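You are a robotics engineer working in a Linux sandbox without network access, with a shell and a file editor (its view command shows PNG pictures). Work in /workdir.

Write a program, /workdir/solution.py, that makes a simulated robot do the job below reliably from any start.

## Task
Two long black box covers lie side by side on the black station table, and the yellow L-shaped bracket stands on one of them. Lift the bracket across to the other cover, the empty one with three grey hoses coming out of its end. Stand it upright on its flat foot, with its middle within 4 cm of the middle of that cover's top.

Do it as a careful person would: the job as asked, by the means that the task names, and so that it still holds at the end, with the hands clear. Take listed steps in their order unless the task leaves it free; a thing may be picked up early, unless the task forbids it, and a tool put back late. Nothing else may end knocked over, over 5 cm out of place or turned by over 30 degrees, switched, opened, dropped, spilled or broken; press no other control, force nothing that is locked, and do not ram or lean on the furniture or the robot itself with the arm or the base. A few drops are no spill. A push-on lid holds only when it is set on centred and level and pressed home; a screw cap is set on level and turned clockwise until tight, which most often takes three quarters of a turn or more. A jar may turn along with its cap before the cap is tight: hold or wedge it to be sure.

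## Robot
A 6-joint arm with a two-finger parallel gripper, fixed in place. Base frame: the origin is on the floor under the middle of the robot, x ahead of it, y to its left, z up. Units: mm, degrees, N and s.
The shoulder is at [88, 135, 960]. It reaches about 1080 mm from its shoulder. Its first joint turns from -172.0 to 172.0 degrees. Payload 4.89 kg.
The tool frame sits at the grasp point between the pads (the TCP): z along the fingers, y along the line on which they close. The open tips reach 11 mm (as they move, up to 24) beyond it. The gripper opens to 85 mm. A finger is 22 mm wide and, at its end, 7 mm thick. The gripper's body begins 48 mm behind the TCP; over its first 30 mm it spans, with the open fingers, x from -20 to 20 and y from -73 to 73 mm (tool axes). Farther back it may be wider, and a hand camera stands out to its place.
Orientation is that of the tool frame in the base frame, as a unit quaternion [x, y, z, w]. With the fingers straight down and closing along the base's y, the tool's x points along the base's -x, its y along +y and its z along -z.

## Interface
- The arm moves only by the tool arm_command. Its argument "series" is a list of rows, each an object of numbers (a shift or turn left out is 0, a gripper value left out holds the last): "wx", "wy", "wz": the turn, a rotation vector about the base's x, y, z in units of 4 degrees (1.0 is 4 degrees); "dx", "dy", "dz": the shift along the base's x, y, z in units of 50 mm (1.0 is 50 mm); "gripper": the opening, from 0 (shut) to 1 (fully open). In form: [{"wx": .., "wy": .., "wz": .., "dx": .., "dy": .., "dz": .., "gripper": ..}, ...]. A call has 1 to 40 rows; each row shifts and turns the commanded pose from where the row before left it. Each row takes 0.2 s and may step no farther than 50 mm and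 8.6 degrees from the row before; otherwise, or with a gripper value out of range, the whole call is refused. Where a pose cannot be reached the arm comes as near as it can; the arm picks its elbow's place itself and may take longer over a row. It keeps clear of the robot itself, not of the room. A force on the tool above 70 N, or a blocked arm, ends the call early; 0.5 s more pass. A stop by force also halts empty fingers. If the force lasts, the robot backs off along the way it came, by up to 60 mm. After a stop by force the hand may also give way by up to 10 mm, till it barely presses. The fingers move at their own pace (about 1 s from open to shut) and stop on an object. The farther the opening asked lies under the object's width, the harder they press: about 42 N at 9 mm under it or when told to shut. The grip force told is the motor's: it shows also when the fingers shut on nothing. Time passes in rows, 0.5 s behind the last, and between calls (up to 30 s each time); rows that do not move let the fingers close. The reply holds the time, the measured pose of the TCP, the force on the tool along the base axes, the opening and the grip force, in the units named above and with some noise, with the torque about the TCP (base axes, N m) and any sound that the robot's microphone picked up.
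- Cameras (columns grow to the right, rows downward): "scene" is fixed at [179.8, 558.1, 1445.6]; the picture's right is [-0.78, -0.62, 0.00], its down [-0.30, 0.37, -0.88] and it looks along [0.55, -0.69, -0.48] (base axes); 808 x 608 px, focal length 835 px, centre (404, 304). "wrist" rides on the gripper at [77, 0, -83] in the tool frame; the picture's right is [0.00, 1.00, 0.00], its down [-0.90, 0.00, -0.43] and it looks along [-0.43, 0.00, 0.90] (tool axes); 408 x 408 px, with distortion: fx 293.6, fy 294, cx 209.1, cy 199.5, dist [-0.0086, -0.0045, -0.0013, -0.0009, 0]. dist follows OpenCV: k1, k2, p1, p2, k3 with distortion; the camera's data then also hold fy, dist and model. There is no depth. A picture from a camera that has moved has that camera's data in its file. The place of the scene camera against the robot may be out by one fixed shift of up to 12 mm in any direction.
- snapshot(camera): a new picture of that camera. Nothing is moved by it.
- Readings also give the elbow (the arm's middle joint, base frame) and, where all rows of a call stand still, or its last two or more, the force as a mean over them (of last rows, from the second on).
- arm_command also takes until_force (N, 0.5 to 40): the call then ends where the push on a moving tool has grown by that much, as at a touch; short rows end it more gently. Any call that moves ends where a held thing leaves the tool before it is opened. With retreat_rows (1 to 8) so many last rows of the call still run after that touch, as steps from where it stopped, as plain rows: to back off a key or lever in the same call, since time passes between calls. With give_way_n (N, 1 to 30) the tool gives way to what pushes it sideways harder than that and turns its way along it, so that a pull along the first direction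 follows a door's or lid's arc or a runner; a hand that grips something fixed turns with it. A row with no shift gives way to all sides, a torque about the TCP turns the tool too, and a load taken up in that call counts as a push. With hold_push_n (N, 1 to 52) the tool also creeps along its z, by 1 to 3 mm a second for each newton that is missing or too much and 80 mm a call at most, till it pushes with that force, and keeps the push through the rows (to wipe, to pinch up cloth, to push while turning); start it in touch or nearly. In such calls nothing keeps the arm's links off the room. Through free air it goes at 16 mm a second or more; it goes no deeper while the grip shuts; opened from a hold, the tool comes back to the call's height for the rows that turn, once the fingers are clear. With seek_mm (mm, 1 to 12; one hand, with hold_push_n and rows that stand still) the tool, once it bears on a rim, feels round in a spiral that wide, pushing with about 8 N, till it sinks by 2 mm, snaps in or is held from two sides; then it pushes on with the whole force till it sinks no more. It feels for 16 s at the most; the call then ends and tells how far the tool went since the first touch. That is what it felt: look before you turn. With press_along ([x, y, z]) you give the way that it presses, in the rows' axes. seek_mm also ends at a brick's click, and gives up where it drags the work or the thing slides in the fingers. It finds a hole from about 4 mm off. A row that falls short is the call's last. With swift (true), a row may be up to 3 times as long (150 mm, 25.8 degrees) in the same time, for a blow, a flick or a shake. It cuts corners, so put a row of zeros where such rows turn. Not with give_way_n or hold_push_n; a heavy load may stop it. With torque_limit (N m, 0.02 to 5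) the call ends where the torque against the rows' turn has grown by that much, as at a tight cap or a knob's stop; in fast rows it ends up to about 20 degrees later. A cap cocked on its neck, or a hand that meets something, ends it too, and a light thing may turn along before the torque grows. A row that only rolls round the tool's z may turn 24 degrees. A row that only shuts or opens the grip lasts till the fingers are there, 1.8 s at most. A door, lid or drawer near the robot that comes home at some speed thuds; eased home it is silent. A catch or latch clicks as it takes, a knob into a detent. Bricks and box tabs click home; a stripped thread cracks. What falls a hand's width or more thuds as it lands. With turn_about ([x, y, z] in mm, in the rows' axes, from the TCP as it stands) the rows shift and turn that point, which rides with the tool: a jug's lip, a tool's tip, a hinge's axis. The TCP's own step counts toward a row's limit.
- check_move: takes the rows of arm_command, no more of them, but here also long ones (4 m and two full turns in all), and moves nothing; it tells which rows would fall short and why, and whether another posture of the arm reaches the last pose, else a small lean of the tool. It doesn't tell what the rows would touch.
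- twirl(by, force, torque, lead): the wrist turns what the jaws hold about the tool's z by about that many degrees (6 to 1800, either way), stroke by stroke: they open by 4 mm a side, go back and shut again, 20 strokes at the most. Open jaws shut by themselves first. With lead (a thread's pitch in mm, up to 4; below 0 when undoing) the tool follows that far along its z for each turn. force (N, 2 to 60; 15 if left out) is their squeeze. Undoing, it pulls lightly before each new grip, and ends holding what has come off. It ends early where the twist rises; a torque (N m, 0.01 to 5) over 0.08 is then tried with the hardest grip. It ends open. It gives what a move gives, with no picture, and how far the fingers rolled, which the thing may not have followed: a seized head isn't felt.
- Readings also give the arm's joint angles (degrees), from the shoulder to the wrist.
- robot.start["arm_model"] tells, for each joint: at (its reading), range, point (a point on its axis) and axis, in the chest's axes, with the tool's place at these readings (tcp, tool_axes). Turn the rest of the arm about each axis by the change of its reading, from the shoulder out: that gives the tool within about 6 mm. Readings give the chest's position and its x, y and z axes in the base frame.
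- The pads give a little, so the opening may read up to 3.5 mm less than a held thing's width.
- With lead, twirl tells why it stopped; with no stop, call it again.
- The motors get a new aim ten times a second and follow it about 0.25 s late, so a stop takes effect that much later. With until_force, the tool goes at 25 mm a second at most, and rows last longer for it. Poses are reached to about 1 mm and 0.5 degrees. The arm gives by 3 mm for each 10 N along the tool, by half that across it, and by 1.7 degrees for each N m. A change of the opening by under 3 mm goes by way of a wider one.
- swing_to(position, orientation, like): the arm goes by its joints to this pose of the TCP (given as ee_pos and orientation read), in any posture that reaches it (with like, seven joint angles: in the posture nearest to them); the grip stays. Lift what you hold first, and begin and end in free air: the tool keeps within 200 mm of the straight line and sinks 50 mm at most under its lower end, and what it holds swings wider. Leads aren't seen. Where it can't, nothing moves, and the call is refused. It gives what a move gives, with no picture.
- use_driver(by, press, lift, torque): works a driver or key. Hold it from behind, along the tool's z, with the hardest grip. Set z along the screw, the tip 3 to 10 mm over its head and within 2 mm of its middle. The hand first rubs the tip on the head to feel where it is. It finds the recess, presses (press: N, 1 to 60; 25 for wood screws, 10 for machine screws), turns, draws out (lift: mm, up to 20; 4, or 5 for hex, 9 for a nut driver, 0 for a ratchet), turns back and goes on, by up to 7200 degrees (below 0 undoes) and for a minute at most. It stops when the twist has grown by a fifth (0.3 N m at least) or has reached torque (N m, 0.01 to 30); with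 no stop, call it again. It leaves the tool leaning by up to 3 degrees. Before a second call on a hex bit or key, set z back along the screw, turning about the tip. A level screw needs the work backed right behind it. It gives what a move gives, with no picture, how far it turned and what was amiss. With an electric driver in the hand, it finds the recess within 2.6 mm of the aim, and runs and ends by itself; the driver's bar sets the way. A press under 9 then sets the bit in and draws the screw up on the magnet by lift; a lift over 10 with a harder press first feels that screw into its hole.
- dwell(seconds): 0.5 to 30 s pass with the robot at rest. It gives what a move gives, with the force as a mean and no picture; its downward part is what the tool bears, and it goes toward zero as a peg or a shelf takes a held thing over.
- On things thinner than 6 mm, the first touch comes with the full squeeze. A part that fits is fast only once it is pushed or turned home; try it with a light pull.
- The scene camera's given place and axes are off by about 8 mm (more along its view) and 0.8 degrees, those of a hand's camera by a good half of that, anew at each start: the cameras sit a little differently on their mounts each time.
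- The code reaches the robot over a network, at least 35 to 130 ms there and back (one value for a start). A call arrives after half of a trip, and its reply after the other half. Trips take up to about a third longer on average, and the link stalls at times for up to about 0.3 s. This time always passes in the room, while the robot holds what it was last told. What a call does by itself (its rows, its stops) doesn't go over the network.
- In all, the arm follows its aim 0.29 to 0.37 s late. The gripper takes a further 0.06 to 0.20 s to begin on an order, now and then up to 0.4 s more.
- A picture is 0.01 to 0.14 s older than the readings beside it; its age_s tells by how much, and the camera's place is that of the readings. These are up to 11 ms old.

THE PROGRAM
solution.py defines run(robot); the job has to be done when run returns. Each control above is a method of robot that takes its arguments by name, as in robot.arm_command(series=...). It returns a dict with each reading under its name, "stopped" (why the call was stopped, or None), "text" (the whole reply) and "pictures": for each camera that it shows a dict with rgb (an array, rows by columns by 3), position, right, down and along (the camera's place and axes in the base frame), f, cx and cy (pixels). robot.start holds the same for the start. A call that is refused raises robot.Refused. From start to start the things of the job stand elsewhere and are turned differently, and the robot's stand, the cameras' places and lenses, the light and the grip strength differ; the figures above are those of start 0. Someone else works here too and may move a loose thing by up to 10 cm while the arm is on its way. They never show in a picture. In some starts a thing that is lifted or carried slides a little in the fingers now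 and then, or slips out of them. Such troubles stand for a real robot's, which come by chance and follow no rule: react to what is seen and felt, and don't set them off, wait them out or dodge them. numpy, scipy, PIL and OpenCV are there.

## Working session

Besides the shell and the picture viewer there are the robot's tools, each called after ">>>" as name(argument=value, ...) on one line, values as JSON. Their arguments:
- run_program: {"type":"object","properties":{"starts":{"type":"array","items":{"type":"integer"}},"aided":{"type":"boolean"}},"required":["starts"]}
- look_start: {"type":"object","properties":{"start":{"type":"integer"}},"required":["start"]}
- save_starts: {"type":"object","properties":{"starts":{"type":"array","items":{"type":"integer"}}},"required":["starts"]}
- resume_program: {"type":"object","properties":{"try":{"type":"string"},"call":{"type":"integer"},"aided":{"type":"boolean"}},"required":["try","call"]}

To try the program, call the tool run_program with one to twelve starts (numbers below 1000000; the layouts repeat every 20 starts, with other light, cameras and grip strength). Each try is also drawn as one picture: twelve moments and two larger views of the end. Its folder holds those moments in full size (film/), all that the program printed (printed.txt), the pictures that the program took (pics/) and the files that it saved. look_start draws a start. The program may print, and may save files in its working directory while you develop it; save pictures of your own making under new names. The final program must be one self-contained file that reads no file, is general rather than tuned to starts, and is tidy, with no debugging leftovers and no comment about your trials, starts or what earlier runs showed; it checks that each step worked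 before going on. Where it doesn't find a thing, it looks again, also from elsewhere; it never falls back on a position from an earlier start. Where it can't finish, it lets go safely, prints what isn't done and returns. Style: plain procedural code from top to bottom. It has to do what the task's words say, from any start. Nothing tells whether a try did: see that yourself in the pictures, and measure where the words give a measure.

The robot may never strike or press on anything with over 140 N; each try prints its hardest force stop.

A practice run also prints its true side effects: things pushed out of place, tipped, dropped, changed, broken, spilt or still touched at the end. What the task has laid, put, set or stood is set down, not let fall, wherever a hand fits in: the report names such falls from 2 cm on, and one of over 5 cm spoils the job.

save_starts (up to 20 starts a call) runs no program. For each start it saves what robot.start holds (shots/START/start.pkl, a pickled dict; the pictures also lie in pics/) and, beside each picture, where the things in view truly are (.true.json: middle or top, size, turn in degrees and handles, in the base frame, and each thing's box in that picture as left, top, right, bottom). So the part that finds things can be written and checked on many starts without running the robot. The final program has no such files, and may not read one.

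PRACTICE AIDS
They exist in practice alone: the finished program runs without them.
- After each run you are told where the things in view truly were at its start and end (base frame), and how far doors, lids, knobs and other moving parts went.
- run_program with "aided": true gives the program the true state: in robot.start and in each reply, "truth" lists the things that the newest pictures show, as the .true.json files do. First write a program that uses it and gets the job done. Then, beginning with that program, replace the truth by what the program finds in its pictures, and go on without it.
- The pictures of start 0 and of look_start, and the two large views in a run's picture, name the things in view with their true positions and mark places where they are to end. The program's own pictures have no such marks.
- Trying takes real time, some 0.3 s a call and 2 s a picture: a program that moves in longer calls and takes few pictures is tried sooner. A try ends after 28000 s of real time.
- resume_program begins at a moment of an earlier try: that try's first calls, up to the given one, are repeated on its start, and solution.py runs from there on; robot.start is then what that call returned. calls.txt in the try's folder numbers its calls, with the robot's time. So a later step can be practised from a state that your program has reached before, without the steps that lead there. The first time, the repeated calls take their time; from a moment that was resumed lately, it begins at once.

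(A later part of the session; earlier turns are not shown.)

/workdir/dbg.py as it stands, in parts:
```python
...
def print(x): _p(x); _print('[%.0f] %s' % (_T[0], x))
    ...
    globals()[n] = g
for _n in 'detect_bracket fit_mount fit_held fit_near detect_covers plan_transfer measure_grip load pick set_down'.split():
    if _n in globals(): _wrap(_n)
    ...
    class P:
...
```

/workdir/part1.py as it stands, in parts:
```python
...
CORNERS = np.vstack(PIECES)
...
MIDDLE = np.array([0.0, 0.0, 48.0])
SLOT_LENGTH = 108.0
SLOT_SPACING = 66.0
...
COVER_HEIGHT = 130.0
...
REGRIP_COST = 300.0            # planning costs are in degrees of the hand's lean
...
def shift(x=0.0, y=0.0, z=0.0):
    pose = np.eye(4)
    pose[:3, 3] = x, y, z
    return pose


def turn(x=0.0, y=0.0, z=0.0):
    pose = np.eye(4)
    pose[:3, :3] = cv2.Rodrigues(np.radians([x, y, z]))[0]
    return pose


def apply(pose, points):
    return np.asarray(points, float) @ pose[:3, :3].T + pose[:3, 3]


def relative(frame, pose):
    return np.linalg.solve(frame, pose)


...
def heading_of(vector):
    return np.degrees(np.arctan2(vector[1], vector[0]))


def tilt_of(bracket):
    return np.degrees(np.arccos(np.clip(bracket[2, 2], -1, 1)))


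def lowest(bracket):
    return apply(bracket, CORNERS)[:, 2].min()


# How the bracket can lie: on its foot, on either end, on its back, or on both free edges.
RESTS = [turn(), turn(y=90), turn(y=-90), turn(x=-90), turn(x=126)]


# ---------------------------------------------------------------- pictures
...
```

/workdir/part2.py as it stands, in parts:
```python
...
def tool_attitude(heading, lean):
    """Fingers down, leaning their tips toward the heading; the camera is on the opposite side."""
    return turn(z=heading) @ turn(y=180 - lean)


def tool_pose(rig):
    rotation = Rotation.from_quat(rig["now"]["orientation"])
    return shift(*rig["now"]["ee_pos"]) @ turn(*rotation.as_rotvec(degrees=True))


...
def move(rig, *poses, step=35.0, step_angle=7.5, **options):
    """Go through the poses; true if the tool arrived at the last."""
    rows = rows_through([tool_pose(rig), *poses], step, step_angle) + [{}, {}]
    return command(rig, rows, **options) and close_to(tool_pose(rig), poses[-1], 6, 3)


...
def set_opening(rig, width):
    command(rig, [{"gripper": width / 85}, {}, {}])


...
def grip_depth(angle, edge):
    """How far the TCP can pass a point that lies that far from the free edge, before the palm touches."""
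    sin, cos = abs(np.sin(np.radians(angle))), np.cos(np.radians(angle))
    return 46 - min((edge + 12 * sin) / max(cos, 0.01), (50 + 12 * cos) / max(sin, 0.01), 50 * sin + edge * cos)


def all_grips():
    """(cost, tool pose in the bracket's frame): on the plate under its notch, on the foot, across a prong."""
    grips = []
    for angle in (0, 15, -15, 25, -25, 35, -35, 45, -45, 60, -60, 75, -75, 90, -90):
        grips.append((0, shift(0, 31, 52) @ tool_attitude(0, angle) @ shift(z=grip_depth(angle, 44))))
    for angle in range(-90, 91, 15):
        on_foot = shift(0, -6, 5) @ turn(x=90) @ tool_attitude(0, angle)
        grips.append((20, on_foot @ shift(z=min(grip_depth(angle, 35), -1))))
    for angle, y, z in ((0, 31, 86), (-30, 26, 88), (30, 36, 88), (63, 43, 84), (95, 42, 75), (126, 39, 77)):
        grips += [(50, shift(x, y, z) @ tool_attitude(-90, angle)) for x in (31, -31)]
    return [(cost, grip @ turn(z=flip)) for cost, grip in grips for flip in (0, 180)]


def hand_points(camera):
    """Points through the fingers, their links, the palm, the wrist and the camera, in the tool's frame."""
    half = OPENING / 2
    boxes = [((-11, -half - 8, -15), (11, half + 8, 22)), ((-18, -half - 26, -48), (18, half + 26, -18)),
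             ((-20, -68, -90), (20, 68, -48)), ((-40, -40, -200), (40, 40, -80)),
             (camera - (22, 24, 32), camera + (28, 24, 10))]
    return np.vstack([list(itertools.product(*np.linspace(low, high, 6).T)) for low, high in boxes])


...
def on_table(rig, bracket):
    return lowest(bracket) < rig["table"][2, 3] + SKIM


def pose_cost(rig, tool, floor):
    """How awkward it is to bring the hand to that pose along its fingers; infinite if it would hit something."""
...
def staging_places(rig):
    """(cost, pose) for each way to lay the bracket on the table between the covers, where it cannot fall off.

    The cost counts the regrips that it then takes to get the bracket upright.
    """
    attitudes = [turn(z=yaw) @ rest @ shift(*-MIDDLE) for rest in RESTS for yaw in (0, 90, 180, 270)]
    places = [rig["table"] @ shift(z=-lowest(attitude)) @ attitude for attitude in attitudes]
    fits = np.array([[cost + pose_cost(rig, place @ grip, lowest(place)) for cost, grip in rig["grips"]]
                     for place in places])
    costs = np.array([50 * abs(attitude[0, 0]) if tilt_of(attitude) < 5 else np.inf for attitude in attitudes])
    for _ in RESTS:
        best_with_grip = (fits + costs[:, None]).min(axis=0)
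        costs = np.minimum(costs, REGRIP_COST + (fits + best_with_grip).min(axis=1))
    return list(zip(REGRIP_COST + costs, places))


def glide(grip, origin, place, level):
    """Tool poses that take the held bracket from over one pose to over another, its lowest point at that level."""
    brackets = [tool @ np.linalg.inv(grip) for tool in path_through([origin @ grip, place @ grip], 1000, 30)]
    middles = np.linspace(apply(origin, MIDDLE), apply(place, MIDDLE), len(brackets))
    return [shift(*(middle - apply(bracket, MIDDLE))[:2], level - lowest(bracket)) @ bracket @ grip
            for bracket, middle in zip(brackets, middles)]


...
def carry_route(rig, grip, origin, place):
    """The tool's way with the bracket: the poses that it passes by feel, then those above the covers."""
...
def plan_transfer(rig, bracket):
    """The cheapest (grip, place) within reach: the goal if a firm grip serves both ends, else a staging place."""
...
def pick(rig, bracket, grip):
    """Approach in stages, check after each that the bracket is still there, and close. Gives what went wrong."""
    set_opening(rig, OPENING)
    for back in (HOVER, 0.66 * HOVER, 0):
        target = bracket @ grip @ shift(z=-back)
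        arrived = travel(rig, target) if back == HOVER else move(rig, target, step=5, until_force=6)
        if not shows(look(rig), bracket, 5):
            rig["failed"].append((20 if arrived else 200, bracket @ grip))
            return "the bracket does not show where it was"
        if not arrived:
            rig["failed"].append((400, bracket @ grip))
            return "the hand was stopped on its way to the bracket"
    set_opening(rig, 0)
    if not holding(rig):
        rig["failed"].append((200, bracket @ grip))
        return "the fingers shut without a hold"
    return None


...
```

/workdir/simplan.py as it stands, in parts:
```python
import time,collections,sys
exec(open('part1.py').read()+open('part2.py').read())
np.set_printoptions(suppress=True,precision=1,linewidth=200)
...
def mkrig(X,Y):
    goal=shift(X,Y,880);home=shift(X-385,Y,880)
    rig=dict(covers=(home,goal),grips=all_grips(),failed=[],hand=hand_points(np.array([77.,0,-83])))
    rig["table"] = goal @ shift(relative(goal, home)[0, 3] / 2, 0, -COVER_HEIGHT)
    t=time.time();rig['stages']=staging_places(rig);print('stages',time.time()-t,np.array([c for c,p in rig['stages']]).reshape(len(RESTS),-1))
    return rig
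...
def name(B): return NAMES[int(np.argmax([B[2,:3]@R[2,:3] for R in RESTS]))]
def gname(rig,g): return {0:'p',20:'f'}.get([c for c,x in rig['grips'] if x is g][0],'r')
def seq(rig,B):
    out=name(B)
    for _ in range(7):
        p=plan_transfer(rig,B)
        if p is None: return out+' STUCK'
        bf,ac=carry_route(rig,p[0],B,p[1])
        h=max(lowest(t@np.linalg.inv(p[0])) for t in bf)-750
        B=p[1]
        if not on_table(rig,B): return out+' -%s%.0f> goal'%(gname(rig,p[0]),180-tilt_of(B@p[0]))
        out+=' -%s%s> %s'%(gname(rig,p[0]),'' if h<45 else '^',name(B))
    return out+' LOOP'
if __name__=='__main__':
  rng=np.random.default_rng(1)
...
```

```bash
cd /workdir && cat > gripopt.py <<'E'
exec(open('part1.py').read()+open('part2.py').read())
def box(lo,hi,st=3): return np.array(list(itertools.product(*[np.linspace(a,b,max(2,int((b-a)/st)+1)) for a,b in zip(lo,hi)])))
def inside(P,m):
    x,y,z=abs(P[:,0]),P[:,1],P[:,2]
    return (x<50+m)&(y<41+m)&(z>-m)&(((y>-41-m)&(z<10.5+m))|((y>21.5-m)&(z<np.where(x>11.6-m,96,58)+m)))
half=np.vstack([box((-11,26,-15),(11,33,22)),box((-14,26,-48),(14,52,-15)),box((-20,0,-90),(20,68,-48),5),box((-40,0,-200),(40,40,-80),8)])
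H=np.vstack([half,half*[1,-1,1]]); PAD=box((-11,0,-15),(11,0,21),1.5); PAD=PAD[::1]
CAM=box((55,-24,-115),(105,24,-73),5)
def floor_ok(g,rests): return all(apply(R@g,H)[:,2].min()>lowest(R)+2.5 for R in rests)
def rep(g): return 'hit',inside(apply(g,H),1).sum(),'cam',[int(inside(apply(g@turn(z=f),CAM),3).sum()) for f in (0,180)],'pad %.2f'%inside(apply(g,PAD),0).mean()
U,E1,E2,B,T=RESTS
def best(make,spots,rests,pen):
    out=[]
    for s in spots:
        g=make(*s); ov=inside(apply(g,PAD),0).mean()
        if ov>0.1 and not inside(apply(g,H),2.5).any() and floor_ok(g,rests): out.append((round(ov-pen(*s),3),s,round(ov,2)))
    return sorted(out)[-2:]
if __name__=='__main__':
  for a,rests in ((-105,[B]),(-90,[B]),(-75,[B]),(-40,[B,U]),(-8,[U]),(0,[U]),(30,[U]),(85,[T]),(105,[T]),(126,[T]),(141,[T])):
    print('prong',a,best(lambda y,z:shift(31,y,z)@tool_attitude(-90,a),itertools.product(range(10,50),range(68,100)),rests,lambda y,z:0))
  for a in (105,120):
    print('plate',a,best(lambda x,z:shift(x,31,z)@tool_attitude(0,a),itertools.product(range(-50,0,2),range(40,90,2)),[],lambda x,z:(z+abs(x)*.3)/100))
    print('foot',a,best(lambda x,z:shift(0,41,5)@turn(x=90)@shift(x,0,z)@tool_attitude(0,a),itertools.product(range(-50,0,2),range(30,90,2)),[],lambda x,z:(z+abs(x)*.3)/100))
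  for c,g in all_grips()[::2]: print(c,g[:3,3].round(),g[:3,2].round(2),rep(g))
E
time python gripopt.py | sed 's/np.float64//g; s/np.int64//g'
```

```text
prong -105 [((0.371), (14, 78), (0.37)), ((0.371), (14, 79), (0.37))]
prong -90 [((0.44), (16, 83), (0.44)), ((0.44), (16, 84), (0.44))]
prong -75 [((0.371), (14, 85), (0.37)), ((0.371), (14, 86), (0.37))]
prong -40 [((0.315), (15, 86), (0.31)), ((0.315), (15, 87), (0.31))]
prong -8 [((0.717), (30, 85), (0.72)), ((0.723), (31, 85), (0.72))]
prong 0 [((0.763), (33, 84), (0.76)), ((0.763), (33, 85), (0.76))]
prong 30 [((0.629), (36, 86), (0.63)), ((0.64), (35, 86), (0.64))]
prong 85 [((0.525), (40, 76), (0.53)), ((0.525), (40, 77), (0.53))]
prong 105 [((0.539), (40, 75), (0.54)), ((0.539), (40, 76), (0.54))]
prong 126 [((0.549), (40, 78), (0.55)), ((0.557), (40, 77), (0.56))]
prong 141 [((0.395), (45, 76), (0.39)), ((0.4), (45, 75), (0.4))]
plate 105 [((0.558), (-14, 40), (1.0)), ((0.564), (-12, 40), (1.0))]
foot 105 [((0.486), (-18, 46), (1.0)), ((0.492), (-16, 46), (1.0))]
plate 120 [((0.482), (-34, 40), (0.98)), ((0.49), (-30, 42), (1.0))]
foot 120 [((0.401), (-32, 50), (1.0)), ((0.402), (-34, 48), (0.98))]
0 [ 0. 31. 50.] [ 0.  0. -1.] ('hit', (0), 'cam', [0, 0], 'pad 0.80')
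0 [-1. 31. 55.] [ 0.26  0.   -0.97] ('hit', (6), 'cam', [0, 0], 'pad 0.71')
0 [ 1. 31. 55.] [-0.26  0.   -0.97] ('hit', (6), 'cam', [0, 0], 'pad 0.71')
0 [-3. 31. 59.] [ 0.42  0.   -0.91] ('hit', (12), 'cam', [0, 0], 'pad 0.64')
0 [ 3. 31. 59.] [-0.42  0.   -0.91] ('hit', (12), 'cam', [0, 0], 'pad 0.64')
0 [-9. 31. 65.] [ 0.57  0.   -0.82] ('hit', (6), 'cam', [0, 0], 'pad 0.63')
0 [ 9. 31. 65.] [-0.57  0.   -0.82] ('hit', (6), 'cam', [0, 0], 'pad 0.63')
0 [-14.  31.  66.] [ 0.71  0.   -0.71] ('hit', (0), 'cam', [0, 0], 'pad 0.72')
0 [14. 31. 66.] [-0.71  0.   -0.71] ('hit', (0), 'cam', [0, 0], 'pad 0.72')
0 [-16.  31.  61.] [ 0.87  0.   -0.5 ] ('hit', (0), 'cam', [0, 0], 'pad 0.81')
0 [16. 31. 61.] [-0.87  0.   -0.5 ] ('hit', (0), 'cam', [0, 0], 'pad 0.81')
0 [-9. 31. 54.] [ 0.97  0.   -0.26] ('hit', (6), 'cam', [0, 0], 'pad 0.83')
0 [ 9. 31. 54.] [-0.97  0.   -0.26] ('hit', (6), 'cam', [0, 0], 'pad 0.83')
0 [-4. 31. 52.] [1. 0. 0.] ('hit', (0), 'cam', [0, 0], 'pad 0.83')
0 [ 4. 31. 52.] [-1.  0. -0.] ('hit', (0), 'cam', [0, 0], 'pad 0.83')
20 [ 4. -6.  5.] [-1.  0. -0.] ('hit', (0), 'cam', [0, 0], 'pad 1.00')
20 [ 9. -8.  5.] [-0.97  0.26 -0.  ] ('hit', (4), 'cam', [0, 0], 'pad 1.00')
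20 [ 13. -13.   5.] [-0.87  0.5  -0.  ] ('hit', (0), 'cam', [0, 0], 'pad 1.00')
20 [ 10. -16.   5.] [-0.71  0.71 -0.  ] ('hit', (0), 'cam', [0, 0], 'pad 1.00')
20 [ 1. -7.  5.] [-0.5   0.87 -0.  ] ('hit', (8), 'cam', [0, 0], 'pad 1.00')
20 [ 0. -7.  5.] [-0.26  0.97 -0.  ] ('hit', (0), 'cam', [0, 0], 'pad 1.00')
20 [-0. -7.  5.] [ 0.  1. -0.] ('hit', (0), 'cam', [0, 0], 'pad 1.00')
20 [-0. -7.  5.] [ 0.26  0.97 -0.  ] ('hit', (0), 'cam', [0, 0], 'pad 1.00')
20 [-1. -7.  5.] [ 0.5   0.87 -0.  ] ('hit', (8), 'cam', [0, 0], 'pad 1.00')
20 [-10. -16.   5.] [ 0.71  0.71 -0.  ] ('hit', (0), 'cam', [0, 0], 'pad 1.00')
20 [-13. -13.   5.] [ 0.87  0.5  -0.  ] ('hit', (0), 'cam', [0, 0], 'pad 1.00')
20 [-9. -8.  5.] [ 0.97  0.26 -0.  ] ('hit', (4), 'cam', [0, 0], 'pad 1.00')
20 [-4. -6.  5.] [ 1. -0.  0.] ('hit', (0), 'cam', [0, 0], 'pad 1.00')
50 [31. 31. 86.] [ 0. -0. -1.] ('hit', (0), 'cam', [0, 0], 'pad 0.73')
50 [-31.  31.  86.] [ 0. -0. -1.] ('hit', (0), 'cam', [0, 0], 'pad 0.73')
50 [31. 26. 88.] [-0.    0.5  -0.87] ('hit', (0), 'cam', [0, 0], 'pad 0.59')
50 [-31.  26.  88.] [-0.    0.5  -0.87] ('hit', (0), 'cam', [0, 0], 'pad 0.59')
50 [31. 36. 88.] [ 0.   -0.5  -0.87] ('hit', (0), 'cam', [0, 0], 'pad 0.60')
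50 [-31.  36.  88.] [ 0.   -0.5  -0.87] ('hit', (0), 'cam', [0, 0], 'pad 0.60')
50 [31. 43. 84.] [ 0.   -0.89 -0.45] ('hit', (0), 'cam', [0, 0], 'pad 0.50')
50 [-31.  43.  84.] [ 0.   -0.89 -0.45] ('hit', (0), 'cam', [0, 0], 'pad 0.50')
50 [31. 42. 75.] [ 0.   -1.    0.09] ('hit', (0), 'cam', [0, 0], 'pad 0.52')
50 [-31.  42.  75.] [ 0.   -1.    0.09] ('hit', (0), 'cam', [0, 0], 'pad 0.52')
50 [31. 39. 77.] [ 0.   -0.81  0.59] ('hit', (0), 'cam', [0, 0], 'pad 0.57')
50 [-31.  39.  77.] [ 0.   -0.81  0.59] ('hit', (0), 'cam', [0, 0], 'pad 0.57')
real	0m2.992s
user	0m3.134s
sys	0m0.040s
```

```bash
cd /workdir && python - <<'E'
s=open('part2.py').read()
a=s.index('def all_grips'); b=s.index('def hand_points')
s=s[:a]+'''def all_grips():
    """(cost, tool pose in the bracket's frame): on the plate under its notch, on the foot, across a prong."""
    plate, foot = shift(0, 31, 52), shift(0, -6, 5) @ turn(x=90)
    grips = []
    for angle in (0, 15, -15, 25, -25, 35, -35, 45, -45, 60, -60, 75, -75, 90, -90):
        grips.append((0, plate @ tool_attitude(0, angle) @ shift(z=grip_depth(angle, 44))))
        grips.append((20, foot @ tool_attitude(0, angle) @ shift(z=min(grip_depth(angle, 35), -1))))
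    for face, side, (angle, x, z) in itertools.product((plate, foot), (1, -1), END_GRIPS):
        grips.append((40, face @ shift(side * x, 0, z) @ tool_attitude(0, side * angle)))
    for x, (angle, y, z) in itertools.product((31, -31), PRONG_GRIPS):
        grips.append((150, shift(x, y, z) @ tool_attitude(-90, angle)))
    return [(cost, grip @ turn(z=flip)) for cost, grip in grips for flip in (0, 180)]


'''+s[b:]
s=s.replace('''    The cost counts the regrips that it then takes to get the bracket upright.
    """
    attitudes = [turn(z=yaw) @ rest @ shift(*-MIDDLE) for rest in RESTS for yaw in (0, 90, 180, 270)]
''','''    The cost counts the regrips that it then takes to get the bracket upright.
    """
    attitudes = [turn(z=yaw) @ rest @ shift(*-MIDDLE) for rest in RESTS + [ON_TOE] for yaw in (0, 90, 180, 270)]
''')
s=s.replace('''    costs = np.array([50 * abs(attitude[0, 0]) if tilt_of(attitude) < 5 else np.inf for attitude in attitudes])
''','''    costs = np.array([50 * abs(attitude[0, 0]) + 10 * tilt_of(attitude) if tilt_of(attitude) < 30 else np.inf
                      for attitude in attitudes])
''')
open('part2.py','w').write(s)
s=open('part1.py').read()
s=s.replace('''SLOT_LENGTH =''','''# Grips as the fingers' angle and the TCP's place: from an end, on plate or foot; and across a prong (y, z).
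END_GRIPS = [(90, -4, 22), (105, -18, 0), (120, -32, 3)]
PRONG_GRIPS = [(-105, 14, 79), (-90, 16, 83), (-75, 14, 85), (-45, 14, 86), (-25, 23, 88), (-8, 21, 86),
               (0, 31, 86), (30, 36, 87), (85, 40, 78), (105, 40, 76), (126, 40, 77), (141, 45, 76)]
SLOT_LENGTH =''',1)
s=s.replace('''turn(x=-90), turn(x=126)]
''','''turn(x=-90), turn(x=126)]
ON_TOE = turn(x=22)   # let go like this, it settles on its foot
''')
open('part1.py','w').write(s)
E
sed -i "s/{0:'p',20:'f'}/{0:'p',20:'f',40:'e'}/" simplan.py; time python simplan.py 300
```

```text
Traceback (most recent call last):
  File "/workdir/simplan.py", line 37, in <module>
    rig=mkrig(X,Y); C=collections.Counter(); stuck=[]
  File "/workdir/simplan.py", line 18, in mkrig
    t=time.time();rig['stages']=staging_places(rig);print('stages',time.time()-t,np.array([c for c,p in rig['stages']]).reshape(len(RESTS),-1))
                                                                                 ~~~~~~~~~~~~~~~~~~~~~~~~~~~~~~~~~~~~~~~~~~~~~~^^^^^^^^^^^^^^^
ValueError: cannot reshape array of size 24 into shape (5,newaxis)

real	0m0.765s
user	0m0.872s
sys	0m0.063s
```

```bash
cd /workdir && python - <<'E'
s=open('simplan.py').read()
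s=s.replace('reshape(len(RESTS),-1)','reshape(-1,4)')
s=s.replace("        if not on_table(rig,B): return","        if 10<tilt_of(B)<30: B=shift(*B[:2,3],750)@turn(z=heading_of(B[:,0]))\n        if not on_table(rig,B): return")
s=s.replace("import time,","import warnings;warnings.simplefilter('ignore')\nimport time,")
open('simplan.py','w').write(s)
E
time python simplan.py 300
```

```text
stages 0.2410898208618164 [[ 350.   300.   350.   300. ]
 [1438.7 1169.8 1472.6 1169.7]
 [1472.7 1169.7 1438.7 1169.7]
 [1541.  1884.  2146.9 1884.1]
 [2026.5 2629.4 2026.6    inf]
 [ 570.   520.   570.   520. ]]
22 B -f> B -r> U -p> U -p25> goal
19 B -r> B -r> U -p> U -p25> goal
4 B -r> U -p> U -p25> goal
2 B -r^> B -r> U -p> U -p25> goal
2 B -r^> U -p> U -p25> goal
1 B STUCK
3 E -e> E -p60> goal
2 E -e> E -p> U -p25> goal
1 E -e^> E -p60> goal
19 E -f> E -p60> goal
23 E -f> E -p> U -p25> goal
17 E -p60> goal
25 E -p> E -p60> goal
22 E -p> E -p> U -p25> goal
4 E -p> U -p25> goal
2 E -p> U -r> U -p25> goal
1 E -p^> U -p25> goal
7 E -p^> U -r> U -p25> goal
50 T -r> T -r> U -p> U -p25> goal
12 T -r> U -p> U -p25> goal
8 T -r^> T -r> U -p> U -p25> goal
2 T -r^> U -p> U -p25> goal
4 T STUCK
24 U -p25> goal
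11 U -p> U -p25> goal
13 U -r> U -p25> goal
4 goal B -f^> E -p> E -p> U -p25> goal
3 goal B -r^> U -p> U -p25> goal
1 goal B STUCK
2 goal E -e^> E -p60> goal
3 goal E -e^> E -p> E -p> U -p25> goal
1 goal E -e^> E -p> U -p25> goal
4 goal E -f^> E -p> E -p> U -p25> goal
6 goal E -p^> U -p25> goal
8 goal T STUCK
3 goal U -p25> goal
1 goal U -p35> goal
1 goal U -p45> goal
1 goal U -p60> goal
1 goal U -r^> U -p> U -p25> goal
1 goal U -r^> U -r> U -p25> goal
1 home B -f^> B -r> U -p> U -p25> goal
7 home B -r^> U -p> U -p25> goal
12 home E -p45> goal
2 home E -p60> goal
2 home E -p^> U -p25> goal
8 home T -r^> T -r> U -p> U -p25> goal
8 home U -p25> goal
[('B', 272, 0, 142), ('T', 263, 43, 62), ('T', 264, 11, 96), ('T', 274, 7, 102), ('T', 283, 31, 66)]
stages 0.22790074348449707 [[ 350.   300.   350.   300. ]
 [1438.7 1169.6 1472.7 1169.7]
 [1472.5 1169.8 1438.7 1169.6]
 [2146.8 1883.9 1541.  1884.1]
 [2026.6 2629.4 2026.4    inf]
 [ 570.   520.   570.   520. ]]
32 B -f> B -r> U -p> U -p15> goal
2 B -f^> B -r> U -p> U -p15> goal
20 B -r> B -r> U -p> U -p15> goal
1 B -r> U -p> U -p15> goal
2 B -r^> B -r> U -p> U -p15> goal
1 B -r^> U -p> U -p15> goal
4 E -e> E -p60> goal
2 E -e> E -p> E -p60> goal
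2 E -e^> E -p> E -p60> goal
33 E -f> E -p60> goal
4 E -p45> goal
43 E -p60> goal
22 E -p> E -p60> goal
3 E -p> U -r> U -p15> goal
1 E -p^> U -r> U -p15> goal
36 T -r> T -r> U -p> U -p15> goal
10 T -r> U -p> U -p15> goal
9 T -r^> T -r> U -p> U -p15> goal
4 T -r^> U -p> U -p15> goal
3 T STUCK
41 U -p15> goal
4 U -p25> goal
10 U -p> U -p15> goal
11 U -r> U -p15> goal
4 goal B -f^> E -p> E -p60> goal
4 goal B -r^> U -p> U -p15> goal
4 goal E -e^> E -p60> goal
1 goal E -e^> E -p> E -p60> goal
2 goal E -f^> E -p60> goal
2 goal E -f^> E -p> E -p60> goal
7 goal E -p^> U -p15> goal
8 goal T STUCK
4 goal U -p15> goal
1 goal U -p25> goal
1 goal U -p35> goal
1 goal U -p60> goal
1 goal U -r^> U -p15> goal
8 home B -r^> U -p> U -p15> goal
14 home E -p45> goal
2 home E -p^> U -p15> goal
8 home T -r^> T -r> U -p> U -p15> goal
8 home U -p15> goal
[('T', 80, 100, 0), ('T', 252, 33, 59), ('T', 272, 67, 44)]
real	4m12.278s
user	4m12.060s
sys	0m0.056s
```

```bash
cd /workdir && python - <<'E'
s=open('part2.py').read()
s=s.replace('''    costs = np.array([50 * abs(attitude[0, 0]) + 10 * tilt_of(attitude) if tilt_of(attitude) < 30 else np.inf
                      for attitude in attitudes])
''','''    costs = np.array([REGRIP_COST * (abs(attitude[0, 0]) + tilt_of(attitude) / 10) if tilt_of(attitude) < 30 else np.inf
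                      for attitude in attitudes])
''').replace("to get the bracket upright.","to get the bracket upright and in line with the gap.")
open('part2.py','w').write(s)
E
cat > t3.py <<'E'
from simplan import *
rig=mkrig(1040,20)
rng=np.random.default_rng(1)
for it in range(150):
    k=rng.integers(1,3); yaw=rng.uniform(0,360);A=turn(z=yaw)@RESTS[k]@shift(*-MIDDLE); P=apply(A,CORNERS)
    lo,hi=-121-P[:,0].min(),120-P[:,0].max(); x=np.clip(rng.uniform(lo-15,hi+15),lo,hi); y=rng.uniform(-110,110)
    B=rig['table']@shift(x,y,-lowest(A))@A
    p=plan_transfer(rig,B)
    if p is None: print('stuck');continue
    if name(p[1])=='U' and on_table(rig,p[1]): print(k,round(yaw),round(x),tilt_of(p[1]),heading_of(p[1][:,0]),seq(rig,B))
E
python t3.py
```

```text
stages 0.2453930377960205 [[ 600.   300.   600.   300. ]
 [1472.8 1169.8 1472.6 1169.7]
 [1472.7 1169.7 1472.7 1169.7]
 [1564.5 1907.5 2170.4 1907.6]
 [2081.5 2684.5 2081.6    inf]
 [ 625.1  627.9  625.   627.9]]
1 261 1 0.0 -90.00000000000001 E -p> U -p25> goal
2 135 -13 21.999999999999996 90.0 E -p> U -r> U -p25> goal
1 73 -29 0.0 90.0 E -p> U -p25> goal
2 264 -57 0.0 -90.00000000000001 E -p> U -p25> goal
2 258 -39 0.0 -90.00000000000001 E -p> U -p25> goal
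2 285 22 0.0 -90.00000000000001 E -p> U -p25> goal
2 258 -31 0.0 -90.00000000000001 E -p> U -p25> goal
```

```bash
cd /workdir && python - <<'E'
s=open('part2.py').read()
a=s.index('    attitudes = [turn(z=yaw)'); b=s.index('def glide')
s=s[:a]+'''    places, costs, steps = [], [], []
    for rest, yaw in itertools.product(RESTS + [ON_TOE], (0, 90, 180, 270)):
        centred = turn(z=yaw) @ rest @ shift(*-MIDDLE)
        places.append(rig["table"] @ shift(z=-lowest(centred)) @ centred)
        costs.append(REGRIP_COST if rest is RESTS[0] and yaw % 180 else np.inf)
        steps.append(REGRIP_COST * (3 if rest is ON_TOE else 1))
    fits = np.array([[cost + pose_cost(rig, place @ grip, lowest(place)) for place in places]
                     for cost, grip in rig["grips"]])
    for _ in RESTS:
        best_with_grip = (fits + costs).min(axis=1, keepdims=True)
        costs = np.minimum(costs, steps + (fits + best_with_grip).min(axis=0))
    return list(zip(costs, places))


'''+s[b:]
s=s.replace("grips.append((150,","grips.append((300,").replace('append((400, bracket @ grip))','append((700, bracket @ grip))').replace("20 if arrived else 200","30 if arrived else 350").replace("append((200, ","append((350, ")
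open('part2.py','w').write(s)
s=open('dbg.py').read()
s=s.replace("load pick set_down","load pick set_down shows transfer")
open('dbg.py','w').write(s)
E
cat > stage_drop.py <<'E'


# PRACTICE ONLY: put the bracket into a fallen state once, to exercise the recovery.
_transfer = transfer
_staged = []
def transfer(rig, grip, place):
    if _staged:
        return _transfer(rig, grip, place)
    rng = np.random.default_rng(int(rig["robot"].start["pictures"]["scene"]["rgb"].sum()))
    origin = tool_pose(rig) @ np.linalg.inv(grip)
    x = rng.choice([rng.uniform(-112, -70), rng.uniform(70, 112)])
    spot = rig["table"] @ shift(x, rng.uniform(10, 60) + (60 if x < 0 else 0), COVER_HEIGHT)
    spot = spot @ turn(z=heading_of(relative(rig["table"], place)[:, 0]) + rng.uniform(-1, 1) * (70 if x < 0 else 25)) @ shift(0, -20)
    by_feel, across = carry_route(rig, grip, origin, spot)
    move(rig, *by_feel, step=10); move(rig, *across, step=25, step_angle=6)
    _staged.append(1)
    set_opening(rig, 85)
    return "STAGED release at x=%.0f" % x
E
cat part1.py part2.py stage_drop.py dbg.py > solution.py; python -c "
from simplan import *
mkrig(1040,20)"
```

```text
stages 0.2657897472381592 [[ 603.1  300.   603.   300. ]
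 [1472.8 1169.8 1472.6 1169.7]
 [1472.7 1169.7 1472.7 1169.7]
 [1864.5 2207.5 2550.7 2207.6]
 [2981.5 3884.5 2981.6    inf]
 [1225.1 1227.9 1225.  1227.9]]
```

>>> run_program(starts=[0,1,2,4,5,7,8,9,11,13,14,19])

```text
start 0: the program ran to its end; ended at 206 s after 123 calls; force stops 0; side effects: none; picture: runs/006_start0/film.png
truly, at the start (base frame, mm): yellow bracket middle [569.0, 107.0, 928.0], turned 102.0 degrees; right black cover top [990.0, -30.0, 880.0], turned 0.0 degrees; top chuck jaw middle [880.0, 151.0, 849.0], slid to 0.0 (shut 0.0, open 12.0)
truly, at the end (base frame, mm): yellow bracket middle [991.0, -30.0, 928.0], turned -180.0 degrees; right black cover top [990.0, -30.0, 880.0], turned 0.0 degrees; top chuck jaw middle [880.0, 151.0, 849.0], slid to 0.0 (shut 0.0, open 12.0); white nylon block middle [1144.0, -317.0, 758.0], turned 2.0 degrees
truly, parts that move: top chuck jaw slides from 0 (shut) to 12 (open) mm: 0 at the start, 0 to 0 on the way, 0 at the end; left chuck jaw slides from 0 (shut) to 12 (open) mm: 0 at the start, 0 to 0 on the way, 0 at the end; right chuck jaw slides from 0 (shut) to 12 (open) mm: 0 at the start, 0 to 0 on the way, 0 at the end
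[42] Looking again: STAGED release at x=-83.
[206] Done: the bracket stands 2 mm from the middle of the other cover.

start 1: the program ran to its end; ended at 238 s after 156 calls; force stops 0; side effects: none; picture: runs/006_start1/film.png
truly, at the start (base frame, mm): yellow bracket middle [498.0, -310.0, 928.0], turned -93.0 degrees; right black cover top [644.0, -686.0, 880.0], turned -45.0 degrees; top chuck jaw middle [694.0, -480.0, 849.0], slid to 0.0 (shut 0.0, open 12.0)
truly, at the end (base frame, mm): yellow bracket middle [642.0, -687.0, 928.0], turned 136.0 degrees; right black cover top [644.0, -686.0, 880.0], turned -45.0 degrees; top chuck jaw middle [694.0, -480.0, 849.0], slid to 0.0 (shut 0.0, open 12.0); right chuck jaw middle [713.0, -499.0, 804.0], slid to 0.0 (shut 0.0, open 12.0); left chuck jaw middle [676.0, -461.0, 804.0], slid to 0.0 (shut 0.0, open 12.0)
truly, parts that move: top chuck jaw slides from 0 (shut) to 12 (open) mm: 0 at the start, 0 to 0 on the way, 0 at the end; left chuck jaw slides from 0 (shut) to 12 (open) mm: 0 at the start, 0 to 0 on the way, 0 at the end; right chuck jaw slides from 0 (shut) to 12 (open) mm: 0 at the start, 0 to 0 on the way, 0 at the end
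[44] Looking again: STAGED release at x=-96.
[121] Looking again: the bracket does not show where it was.
[237] Done: the bracket stands 1 mm from the middle of the other cover.

start 2: the program ran to its end; ended at 560 s after 386 calls; force stops 0; side effects: bracket tipped; bracket was dropped, not set down; picture: runs/006_start2/film.png
truly, at the start (base frame, mm): yellow bracket middle [630.0, 126.0, 928.0], turned 13.0 degrees; right black cover top [990.0, 20.0, 880.0], turned 0.0 degrees
truly, at the end (base frame, mm): yellow bracket middle [798.0, 20.0, 791.0], turned 0.0 degrees; right black cover top [990.0, 20.0, 880.0], turned 0.0 degrees; top chuck jaw middle [880.0, 201.0, 849.0], slid to 0.0 (shut 0.0, open 12.0); left chuck jaw middle [854.0, 201.0, 804.0], slid to 0.0 (shut 0.0, open 12.0); right chuck jaw middle [907.0, 201.0, 804.0], slid to 0.0 (shut 0.0, open 12.0); white nylon block middle [909.0, -267.0, 758.0], turned 2.0 degrees
truly, parts that move: top chuck jaw slides from 0 (shut) to 12 (open) mm: 0 at the start, 0 to 0 on the way, 0 at the end; left chuck jaw slides from 0 (shut) to 12 (open) mm: 0 at the start, 0 to 0 on the way, 0 at the end; right chuck jaw slides from 0 (shut) to 12 (open) mm: 0 at the start, 0 to 0 on the way, 0 at the end
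[26] Looking again: the bracket does not show where it was.
[59] Looking again: STAGED release at x=75.
[90] Looking again: the hand was stopped on its way to the bracket.
[113] Looking again: the hand was stopped on its way to the bracket.
[180] Looking again: the hand was stopped on its way to the bracket.
[245] Looking again: the hand was stopped on its way to the bracket.
[253] Looking again: the hand was stopped on its way to the bracket.
[260] Looking again: the hand was stopped on its way to the bracket.
[269] Looking again: the hand was stopped on its way to the bracket.
[288] Looking again: the hand was stopped on its way to the bracket.
[301] Looking again: the hand was stopped on its way to the bracket.
[560] Not done: the bracket does not stand on the other cover after 18 attempts.

start 4: the program ran to its end; ended at 114 s after 84 calls; force stops 0; side effects: none; picture: runs/006_start4/film.png
truly, at the start (base frame, mm): yellow bracket middle [581.0, 89.0, 928.0], turned -86.0 degrees; right black cover top [990.0, -30.0, 880.0], turned 0.0 degrees; top chuck jaw middle [880.0, 151.0, 849.0], slid to 0.0 (shut 0.0, open 12.0); left chuck jaw middle [854.0, 151.0, 804.0], slid to 0.0 (shut 0.0, open 12.0)
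truly, at the end (base frame, mm): yellow bracket middle [989.0, -30.0, 928.0], turned 0.0 degrees; right black cover top [990.0, -30.0, 880.0], turned 0.0 degrees; top chuck jaw middle [880.0, 151.0, 849.0], slid to 0.0 (shut 0.0, open 12.0); right chuck jaw middle [907.0, 151.0, 804.0], slid to 0.0 (shut 0.0, open 12.0); left chuck jaw middle [854.0, 151.0, 804.0], slid to 0.0 (shut 0.0, open 12.0); red reject bin middle [907.0, 353.0, 819.0], turned 0.0 degrees; white nylon block middle [921.0, -317.0, 758.0], turned 2.0 degrees
truly, parts that move: top chuck jaw slides from 0 (shut) to 12 (open) mm: 0 at the start, 0 to 0 on the way, 0 at the end; left chuck jaw slides from 0 (shut) to 12 (open) mm: 0 at the start, 0 to 0 on the way, 0 at the end; right chuck jaw slides from 0 (shut) to 12 (open) mm: 0 at the start, 0 to 0 on the way, 0 at the end
[47] Looking again: STAGED release at x=-71.
[113] Done: the bracket stands 2 mm from the middle of the other cover.

start 5: the program ran to its end; ended at 363 s after 235 calls; force stops 0; side effects: none; picture: runs/006_start5/film.png
truly, at the start (base frame, mm): yellow bracket middle [453.0, -312.0, 928.0], turned -180.0 degrees; right black cover top [644.0, -686.0, 880.0], turned -45.0 degrees
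truly, at the end (base frame, mm): yellow bracket middle [642.0, -686.0, 928.0], turned -44.0 degrees; right black cover top [644.0, -686.0, 880.0], turned -45.0 degrees; top chuck jaw middle [694.0, -480.0, 849.0], slid to 0.0 (shut 0.0, open 12.0); right chuck jaw middle [713.0, -499.0, 804.0], slid to 0.0 (shut 0.0, open 12.0); left chuck jaw middle [676.0, -461.0, 804.0], slid to 0.0 (shut 0.0, open 12.0); red reject bin middle [856.0, -356.0, 819.0], turned -45.0 degrees
truly, parts that move: top chuck jaw slides from 0 (shut) to 12 (open) mm: 0 at the start, 0 to 0 on the way, 0 at the end; left chuck jaw slides from 0 (shut) to 12 (open) mm: 0 at the start, 0 to 0 on the way, 0 at the end; right chuck jaw slides from 0 (shut) to 12 (open) mm: 0 at the start, 0 to 0 on the way, 0 at the end
[45] Looking again: STAGED release at x=99.
[236] Looking again: the bracket does not show where it was.
[258] Looking again: the bracket does not show where it was.
[363] Done: the bracket stands 1 mm from the middle of the other cover.

start 7: the program ran to its end; ended at 279 s after 216 calls; force stops 0; side effects: none; picture: runs/006_start7/film.png
truly, at the start (base frame, mm): yellow bracket middle [644.0, 98.0, 928.0], turned -123.0 degrees; right black cover top [1040.0, -30.0, 880.0], turned 0.0 degrees
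truly, at the end (base frame, mm): yellow bracket middle [1038.0, -32.0, 928.0], turned 180.0 degrees; right black cover top [1040.0, -30.0, 880.0], turned 0.0 degrees; top chuck jaw middle [930.0, 151.0, 849.0], slid to -0.0 (shut 0.0, open 12.0); right chuck jaw middle [957.0, 151.0, 804.0], slid to -0.0 (shut 0.0, open 12.0); left chuck jaw middle [904.0, 151.0, 804.0], slid to -0.0 (shut 0.0, open 12.0); white nylon block middle [1009.0, -371.0, 758.0], turned 2.0 degrees
truly, parts that move: top chuck jaw slides from 0 (shut) to 12 (open) mm: 0 at the start, 0 to 0 on the way, -0 at the end; left chuck jaw slides from 0 (shut) to 12 (open) mm: 0 at the start, 0 to 0 on the way, -0 at the end; right chuck jaw slides from 0 (shut) to 12 (open) mm: 0 at the start, 0 to 0 on the way, -0 at the end
[26] Looking again: the bracket does not show where it was.
[47] Looking again: STAGED release at x=102.
[165] Looking again: nothing took the bracket's weight where it was lowered.
[279] Done: the bracket stands 1 mm from the middle of the other cover.

start 8: the program ran to its end; ended at 586 s after 363 calls; force stops 0; side effects: bracket tipped; picture: runs/006_start8/film.png
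truly, at the start (base frame, mm): yellow bracket middle [597.0, 88.0, 928.0], turned 27.0 degrees; right black cover top [990.0, -30.0, 880.0], turned 0.0 degrees
truly, at the end (base frame, mm): yellow bracket middle [796.0, -33.0, 791.0], turned 179.0 degrees; right black cover top [990.0, -30.0, 880.0], turned 0.0 degrees; top chuck jaw middle [880.0, 151.0, 849.0], slid to 0.0 (shut 0.0, open 12.0); left chuck jaw middle [854.0, 151.0, 804.0], slid to 0.0 (shut 0.0, open 12.0); right chuck jaw middle [907.0, 151.0, 804.0], slid to 0.0 (shut 0.0, open 12.0)
truly, parts that move: top chuck jaw slides from 0 (shut) to 12 (open) mm: 0 at the start, 0 to 0 on the way, 0 at the end; left chuck jaw slides from 0 (shut) to 12 (open) mm: 0 at the start, 0 to 0 on the way, 0 at the end; right chuck jaw slides from 0 (shut) to 12 (open) mm: 0 at the start, 0 to 0 on the way, 0 at the end
[26] Looking again: the bracket does not show where it was.
[48] Looking again: STAGED release at x=-82.
[123] Looking again: the hand was stopped on its way to the bracket.
[132] Looking again: the hand was stopped on its way to the bracket.
[159] Looking again: the bracket does not show where it was.
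[194] Looking again: the bracket does not show where it was.
[228] Looking again: the bracket does not show where it was.
[263] Looking again: the bracket does not show where it was.
[297] Looking again: the bracket does not show where it was.
[331] Looking again: the bracket does not show where it was.
[366] Looking again: the bracket does not show where it was.
[401] Looking again: the bracket does not show where it was.
[435] Looking again: the bracket does not show where it was.
[470] Looking again: the bracket does not show where it was.
[504] Looking again: the bracket does not show where it was.
[539] Looking again: the bracket does not show where it was.
[574] Looking again: the bracket does not show where it was.
[586] Not done: the bracket does not stand on the other cover after 18 attempts.

start 9: the program ran to its end; ended at 162 s after 127 calls; force stops 0; side effects: none; picture: runs/006_start9/film.png
truly, at the start (base frame, mm): yellow bracket middle [657.0, 122.0, 928.0], turned 143.0 degrees; right black cover top [1040.0, -30.0, 880.0], turned 0.0 degrees; top chuck jaw middle [930.0, 151.0, 849.0], slid to 0.0 (shut 0.0, open 12.0); left chuck jaw middle [904.0, 151.0, 804.0], slid to 0.0 (shut 0.0, open 12.0)
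truly, at the end (base frame, mm): yellow bracket middle [1040.0, -31.0, 928.0], turned -2.0 degrees; right black cover top [1040.0, -30.0, 880.0], turned 0.0 degrees; top chuck jaw middle [930.0, 151.0, 849.0], slid to 0.0 (shut 0.0, open 12.0); right chuck jaw middle [957.0, 151.0, 804.0], slid to 0.0 (shut 0.0, open 12.0); left chuck jaw middle [904.0, 151.0, 804.0], slid to 0.0 (shut 0.0, open 12.0); red reject bin middle [957.0, 353.0, 819.0], turned 0.0 degrees
truly, parts that move: top chuck jaw slides from 0 (shut) to 12 (open) mm: 0 at the start, 0 to 0 on the way, 0 at the end; left chuck jaw slides from 0 (shut) to 12 (open) mm: 0 at the start, 0 to 0 on the way, 0 at the end; right chuck jaw slides from 0 (shut) to 12 (open) mm: 0 at the start, 0 to 0 on the way, 0 at the end
[47] Looking again: STAGED release at x=73.
[162] Done: the bracket stands 1 mm from the middle of the other cover.

start 11: the program ran to its end; ended at 243 s after 165 calls; force stops 0; side effects: none; picture: runs/006_start11/film.png
truly, at the start (base frame, mm): yellow bracket middle [644.0, 138.0, 928.0], turned -87.0 degrees; right black cover top [990.0, -30.0, 880.0], turned 0.0 degrees
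truly, at the end (base frame, mm): yellow bracket middle [990.0, -31.0, 928.0], turned -179.0 degrees; right black cover top [990.0, -30.0, 880.0], turned 0.0 degrees; top chuck jaw middle [880.0, 151.0, 849.0], slid to 0.0 (shut 0.0, open 12.0); right chuck jaw middle [907.0, 151.0, 804.0], slid to 0.0 (shut 0.0, open 12.0); left chuck jaw middle [854.0, 151.0, 804.0], slid to 0.0 (shut 0.0, open 12.0); white nylon block middle [810.0, -317.0, 758.0], turned 2.0 degrees
truly, parts that move: top chuck jaw slides from 0 (shut) to 12 (open) mm: 0 at the start, 0 to 0 on the way, 0 at the end; left chuck jaw slides from 0 (shut) to 12 (open) mm: 0 at the start, 0 to 0 on the way, 0 at the end; right chuck jaw slides from 0 (shut) to 12 (open) mm: 0 at the start, 0 to 0 on the way, 0 at the end
[46] Looking again: STAGED release at x=95.
[123] Looking again: the hand was stopped on its way to the bracket.
[134] Looking again: the hand was stopped on its way to the bracket.
[243] Done: the bracket stands 1 mm from the middle of the other cover.

start 13: the program ran to its end; ended at 163 s after 107 calls; force stops 0; side effects: none; picture: runs/006_start13/film.png
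truly, at the start (base frame, mm): yellow bracket middle [331.0, 465.0, 928.0], turned -29.0 degrees; right black cover top [686.0, 643.0, 880.0], turned 45.0 degrees; brass spigot middle [590.0, 10.0, 783.0], turned 45.0 degrees; parts pallet middle [568.0, 33.0, 765.0], turned 45.0 degrees; brass spigot middle [540.0, -40.0, 783.0], turned 45.0 degrees
truly, at the end (base frame, mm): yellow bracket middle [689.0, 643.0, 928.0], turned -134.0 degrees; right black cover top [686.0, 643.0, 880.0], turned 45.0 degrees; top chuck jaw middle [480.0, 694.0, 849.0], slid to 0.0 (shut 0.0, open 12.0); left chuck jaw middle [462.0, 675.0, 804.0], slid to 0.0 (shut 0.0, open 12.0); right chuck jaw middle [499.0, 712.0, 804.0], slid to 0.0 (shut 0.0, open 12.0)
truly, parts that move: top chuck jaw slides from 0 (shut) to 12 (open) mm: 0 at the start, 0 to 0 on the way, 0 at the end; left chuck jaw slides from 0 (shut) to 12 (open) mm: 0 at the start, 0 to 0 on the way, 0 at the end; right chuck jaw slides from 0 (shut) to 12 (open) mm: 0 at the start, 0 to 0 on the way, 0 at the end
[27] Looking again: the bracket does not show where it was.
[48] Looking again: STAGED release at x=78.
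[163] Done: the bracket stands 3 mm from the middle of the other cover.

start 14: the program ran to its end; ended at 815 s after 467 calls; force stops 0; side effects: none; picture: runs/006_start14/film.png
truly, at the start (base frame, mm): yellow bracket middle [621.0, 122.0, 928.0], turned 55.0 degrees; right black cover top [990.0, 20.0, 880.0], turned 0.0 degrees; top chuck jaw middle [880.0, 201.0, 849.0], slid to 0.0 (shut 0.0, open 12.0); left chuck jaw middle [854.0, 201.0, 804.0], slid to 0.0 (shut 0.0, open 12.0); right chuck jaw middle [907.0, 201.0, 804.0], slid to 0.0 (shut 0.0, open 12.0)
truly, at the end (base frame, mm): yellow bracket middle [796.0, 11.0, 798.0], turned -91.0 degrees; right black cover top [990.0, 20.0, 880.0], turned 0.0 degrees; top chuck jaw middle [880.0, 201.0, 849.0], slid to 0.0 (shut 0.0, open 12.0); left chuck jaw middle [854.0, 201.0, 804.0], slid to 0.0 (shut 0.0, open 12.0); right chuck jaw middle [907.0, 201.0, 804.0], slid to 0.0 (shut 0.0, open 12.0)
truly, parts that move: top chuck jaw slides from 0 (shut) to 12 (open) mm: 0 at the start, 0 to 0 on the way, 0 at the end; left chuck jaw slides from 0 (shut) to 12 (open) mm: 0 at the start, 0 to 0 on the way, 0 at the end; right chuck jaw slides from 0 (shut) to 12 (open) mm: 0 at the start, 0 to 0 on the way, 0 at the end
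[44] Looking again: STAGED release at x=89.
[83] Looking again: the bracket slipped during the lift.
[137] Looking again: the bracket slid in the fingers and was put back down.
[220] Looking again: the bracket slipped during the lift.
[323] Looking again: the bracket slipped during the lift.
[371] Looking again: the bracket slipped out of the fingers on the way.
[412] Looking again: the bracket slipped during the lift.
[487] Looking again: the hand was stopped on its way to the bracket.
[515] Looking again: the hand was stopped on its way to the bracket.
[560] Looking again: the bracket slipped during the lift.
[615] Looking again: the bracket slid in the fingers and was put back down.
[705] Looking again: the bracket slipped during the lift.
[745] Looking again: the bracket slipped during the lift.
[802] Looking again: the bracket slid in the fingers and was put back down.
[815] Not done: the bracket does not stand on the other cover after 18 attempts.

start 19: the program ran to its end; ended at 227 s after 157 calls; force stops 0; side effects: none; picture: runs/006_start19/film.png
truly, at the start (base frame, mm): yellow bracket middle [484.0, -313.0, 928.0], turned 139.0 degrees; right black cover top [644.0, -686.0, 880.0], turned -45.0 degrees
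truly, at the end (base frame, mm): yellow bracket middle [644.0, -687.0, 928.0], turned -46.0 degrees; right black cover top [644.0, -686.0, 880.0], turned -45.0 degrees; top chuck jaw middle [694.0, -480.0, 849.0], slid to 0.0 (shut 0.0, open 12.0); right chuck jaw middle [713.0, -499.0, 804.0], slid to 0.0 (shut 0.0, open 12.0); left chuck jaw middle [676.0, -461.0, 804.0], slid to 0.0 (shut 0.0, open 12.0); red reject bin middle [856.0, -356.0, 819.0], turned -45.0 degrees; white nylon block middle [372.0, -819.0, 758.0], turned -43.0 degrees
truly, parts that move: top chuck jaw slides from 0 (shut) to 12 (open) mm: 0 at the start, 0 to 0 on the way, 0 at the end; left chuck jaw slides from 0 (shut) to 12 (open) mm: 0 at the start, 0 to 0 on the way, 0 at the end; right chuck jaw slides from 0 (shut) to 12 (open) mm: 0 at the start, 0 to 0 on the way, 0 at the end
[42] Looking again: STAGED release at x=82.
[109] Looking again: the hand was stopped on its way to the bracket.
[120] Looking again: the hand was stopped on its way to the bracket.
[227] Done: the bracket stands 1 mm from the middle of the other cover.
```

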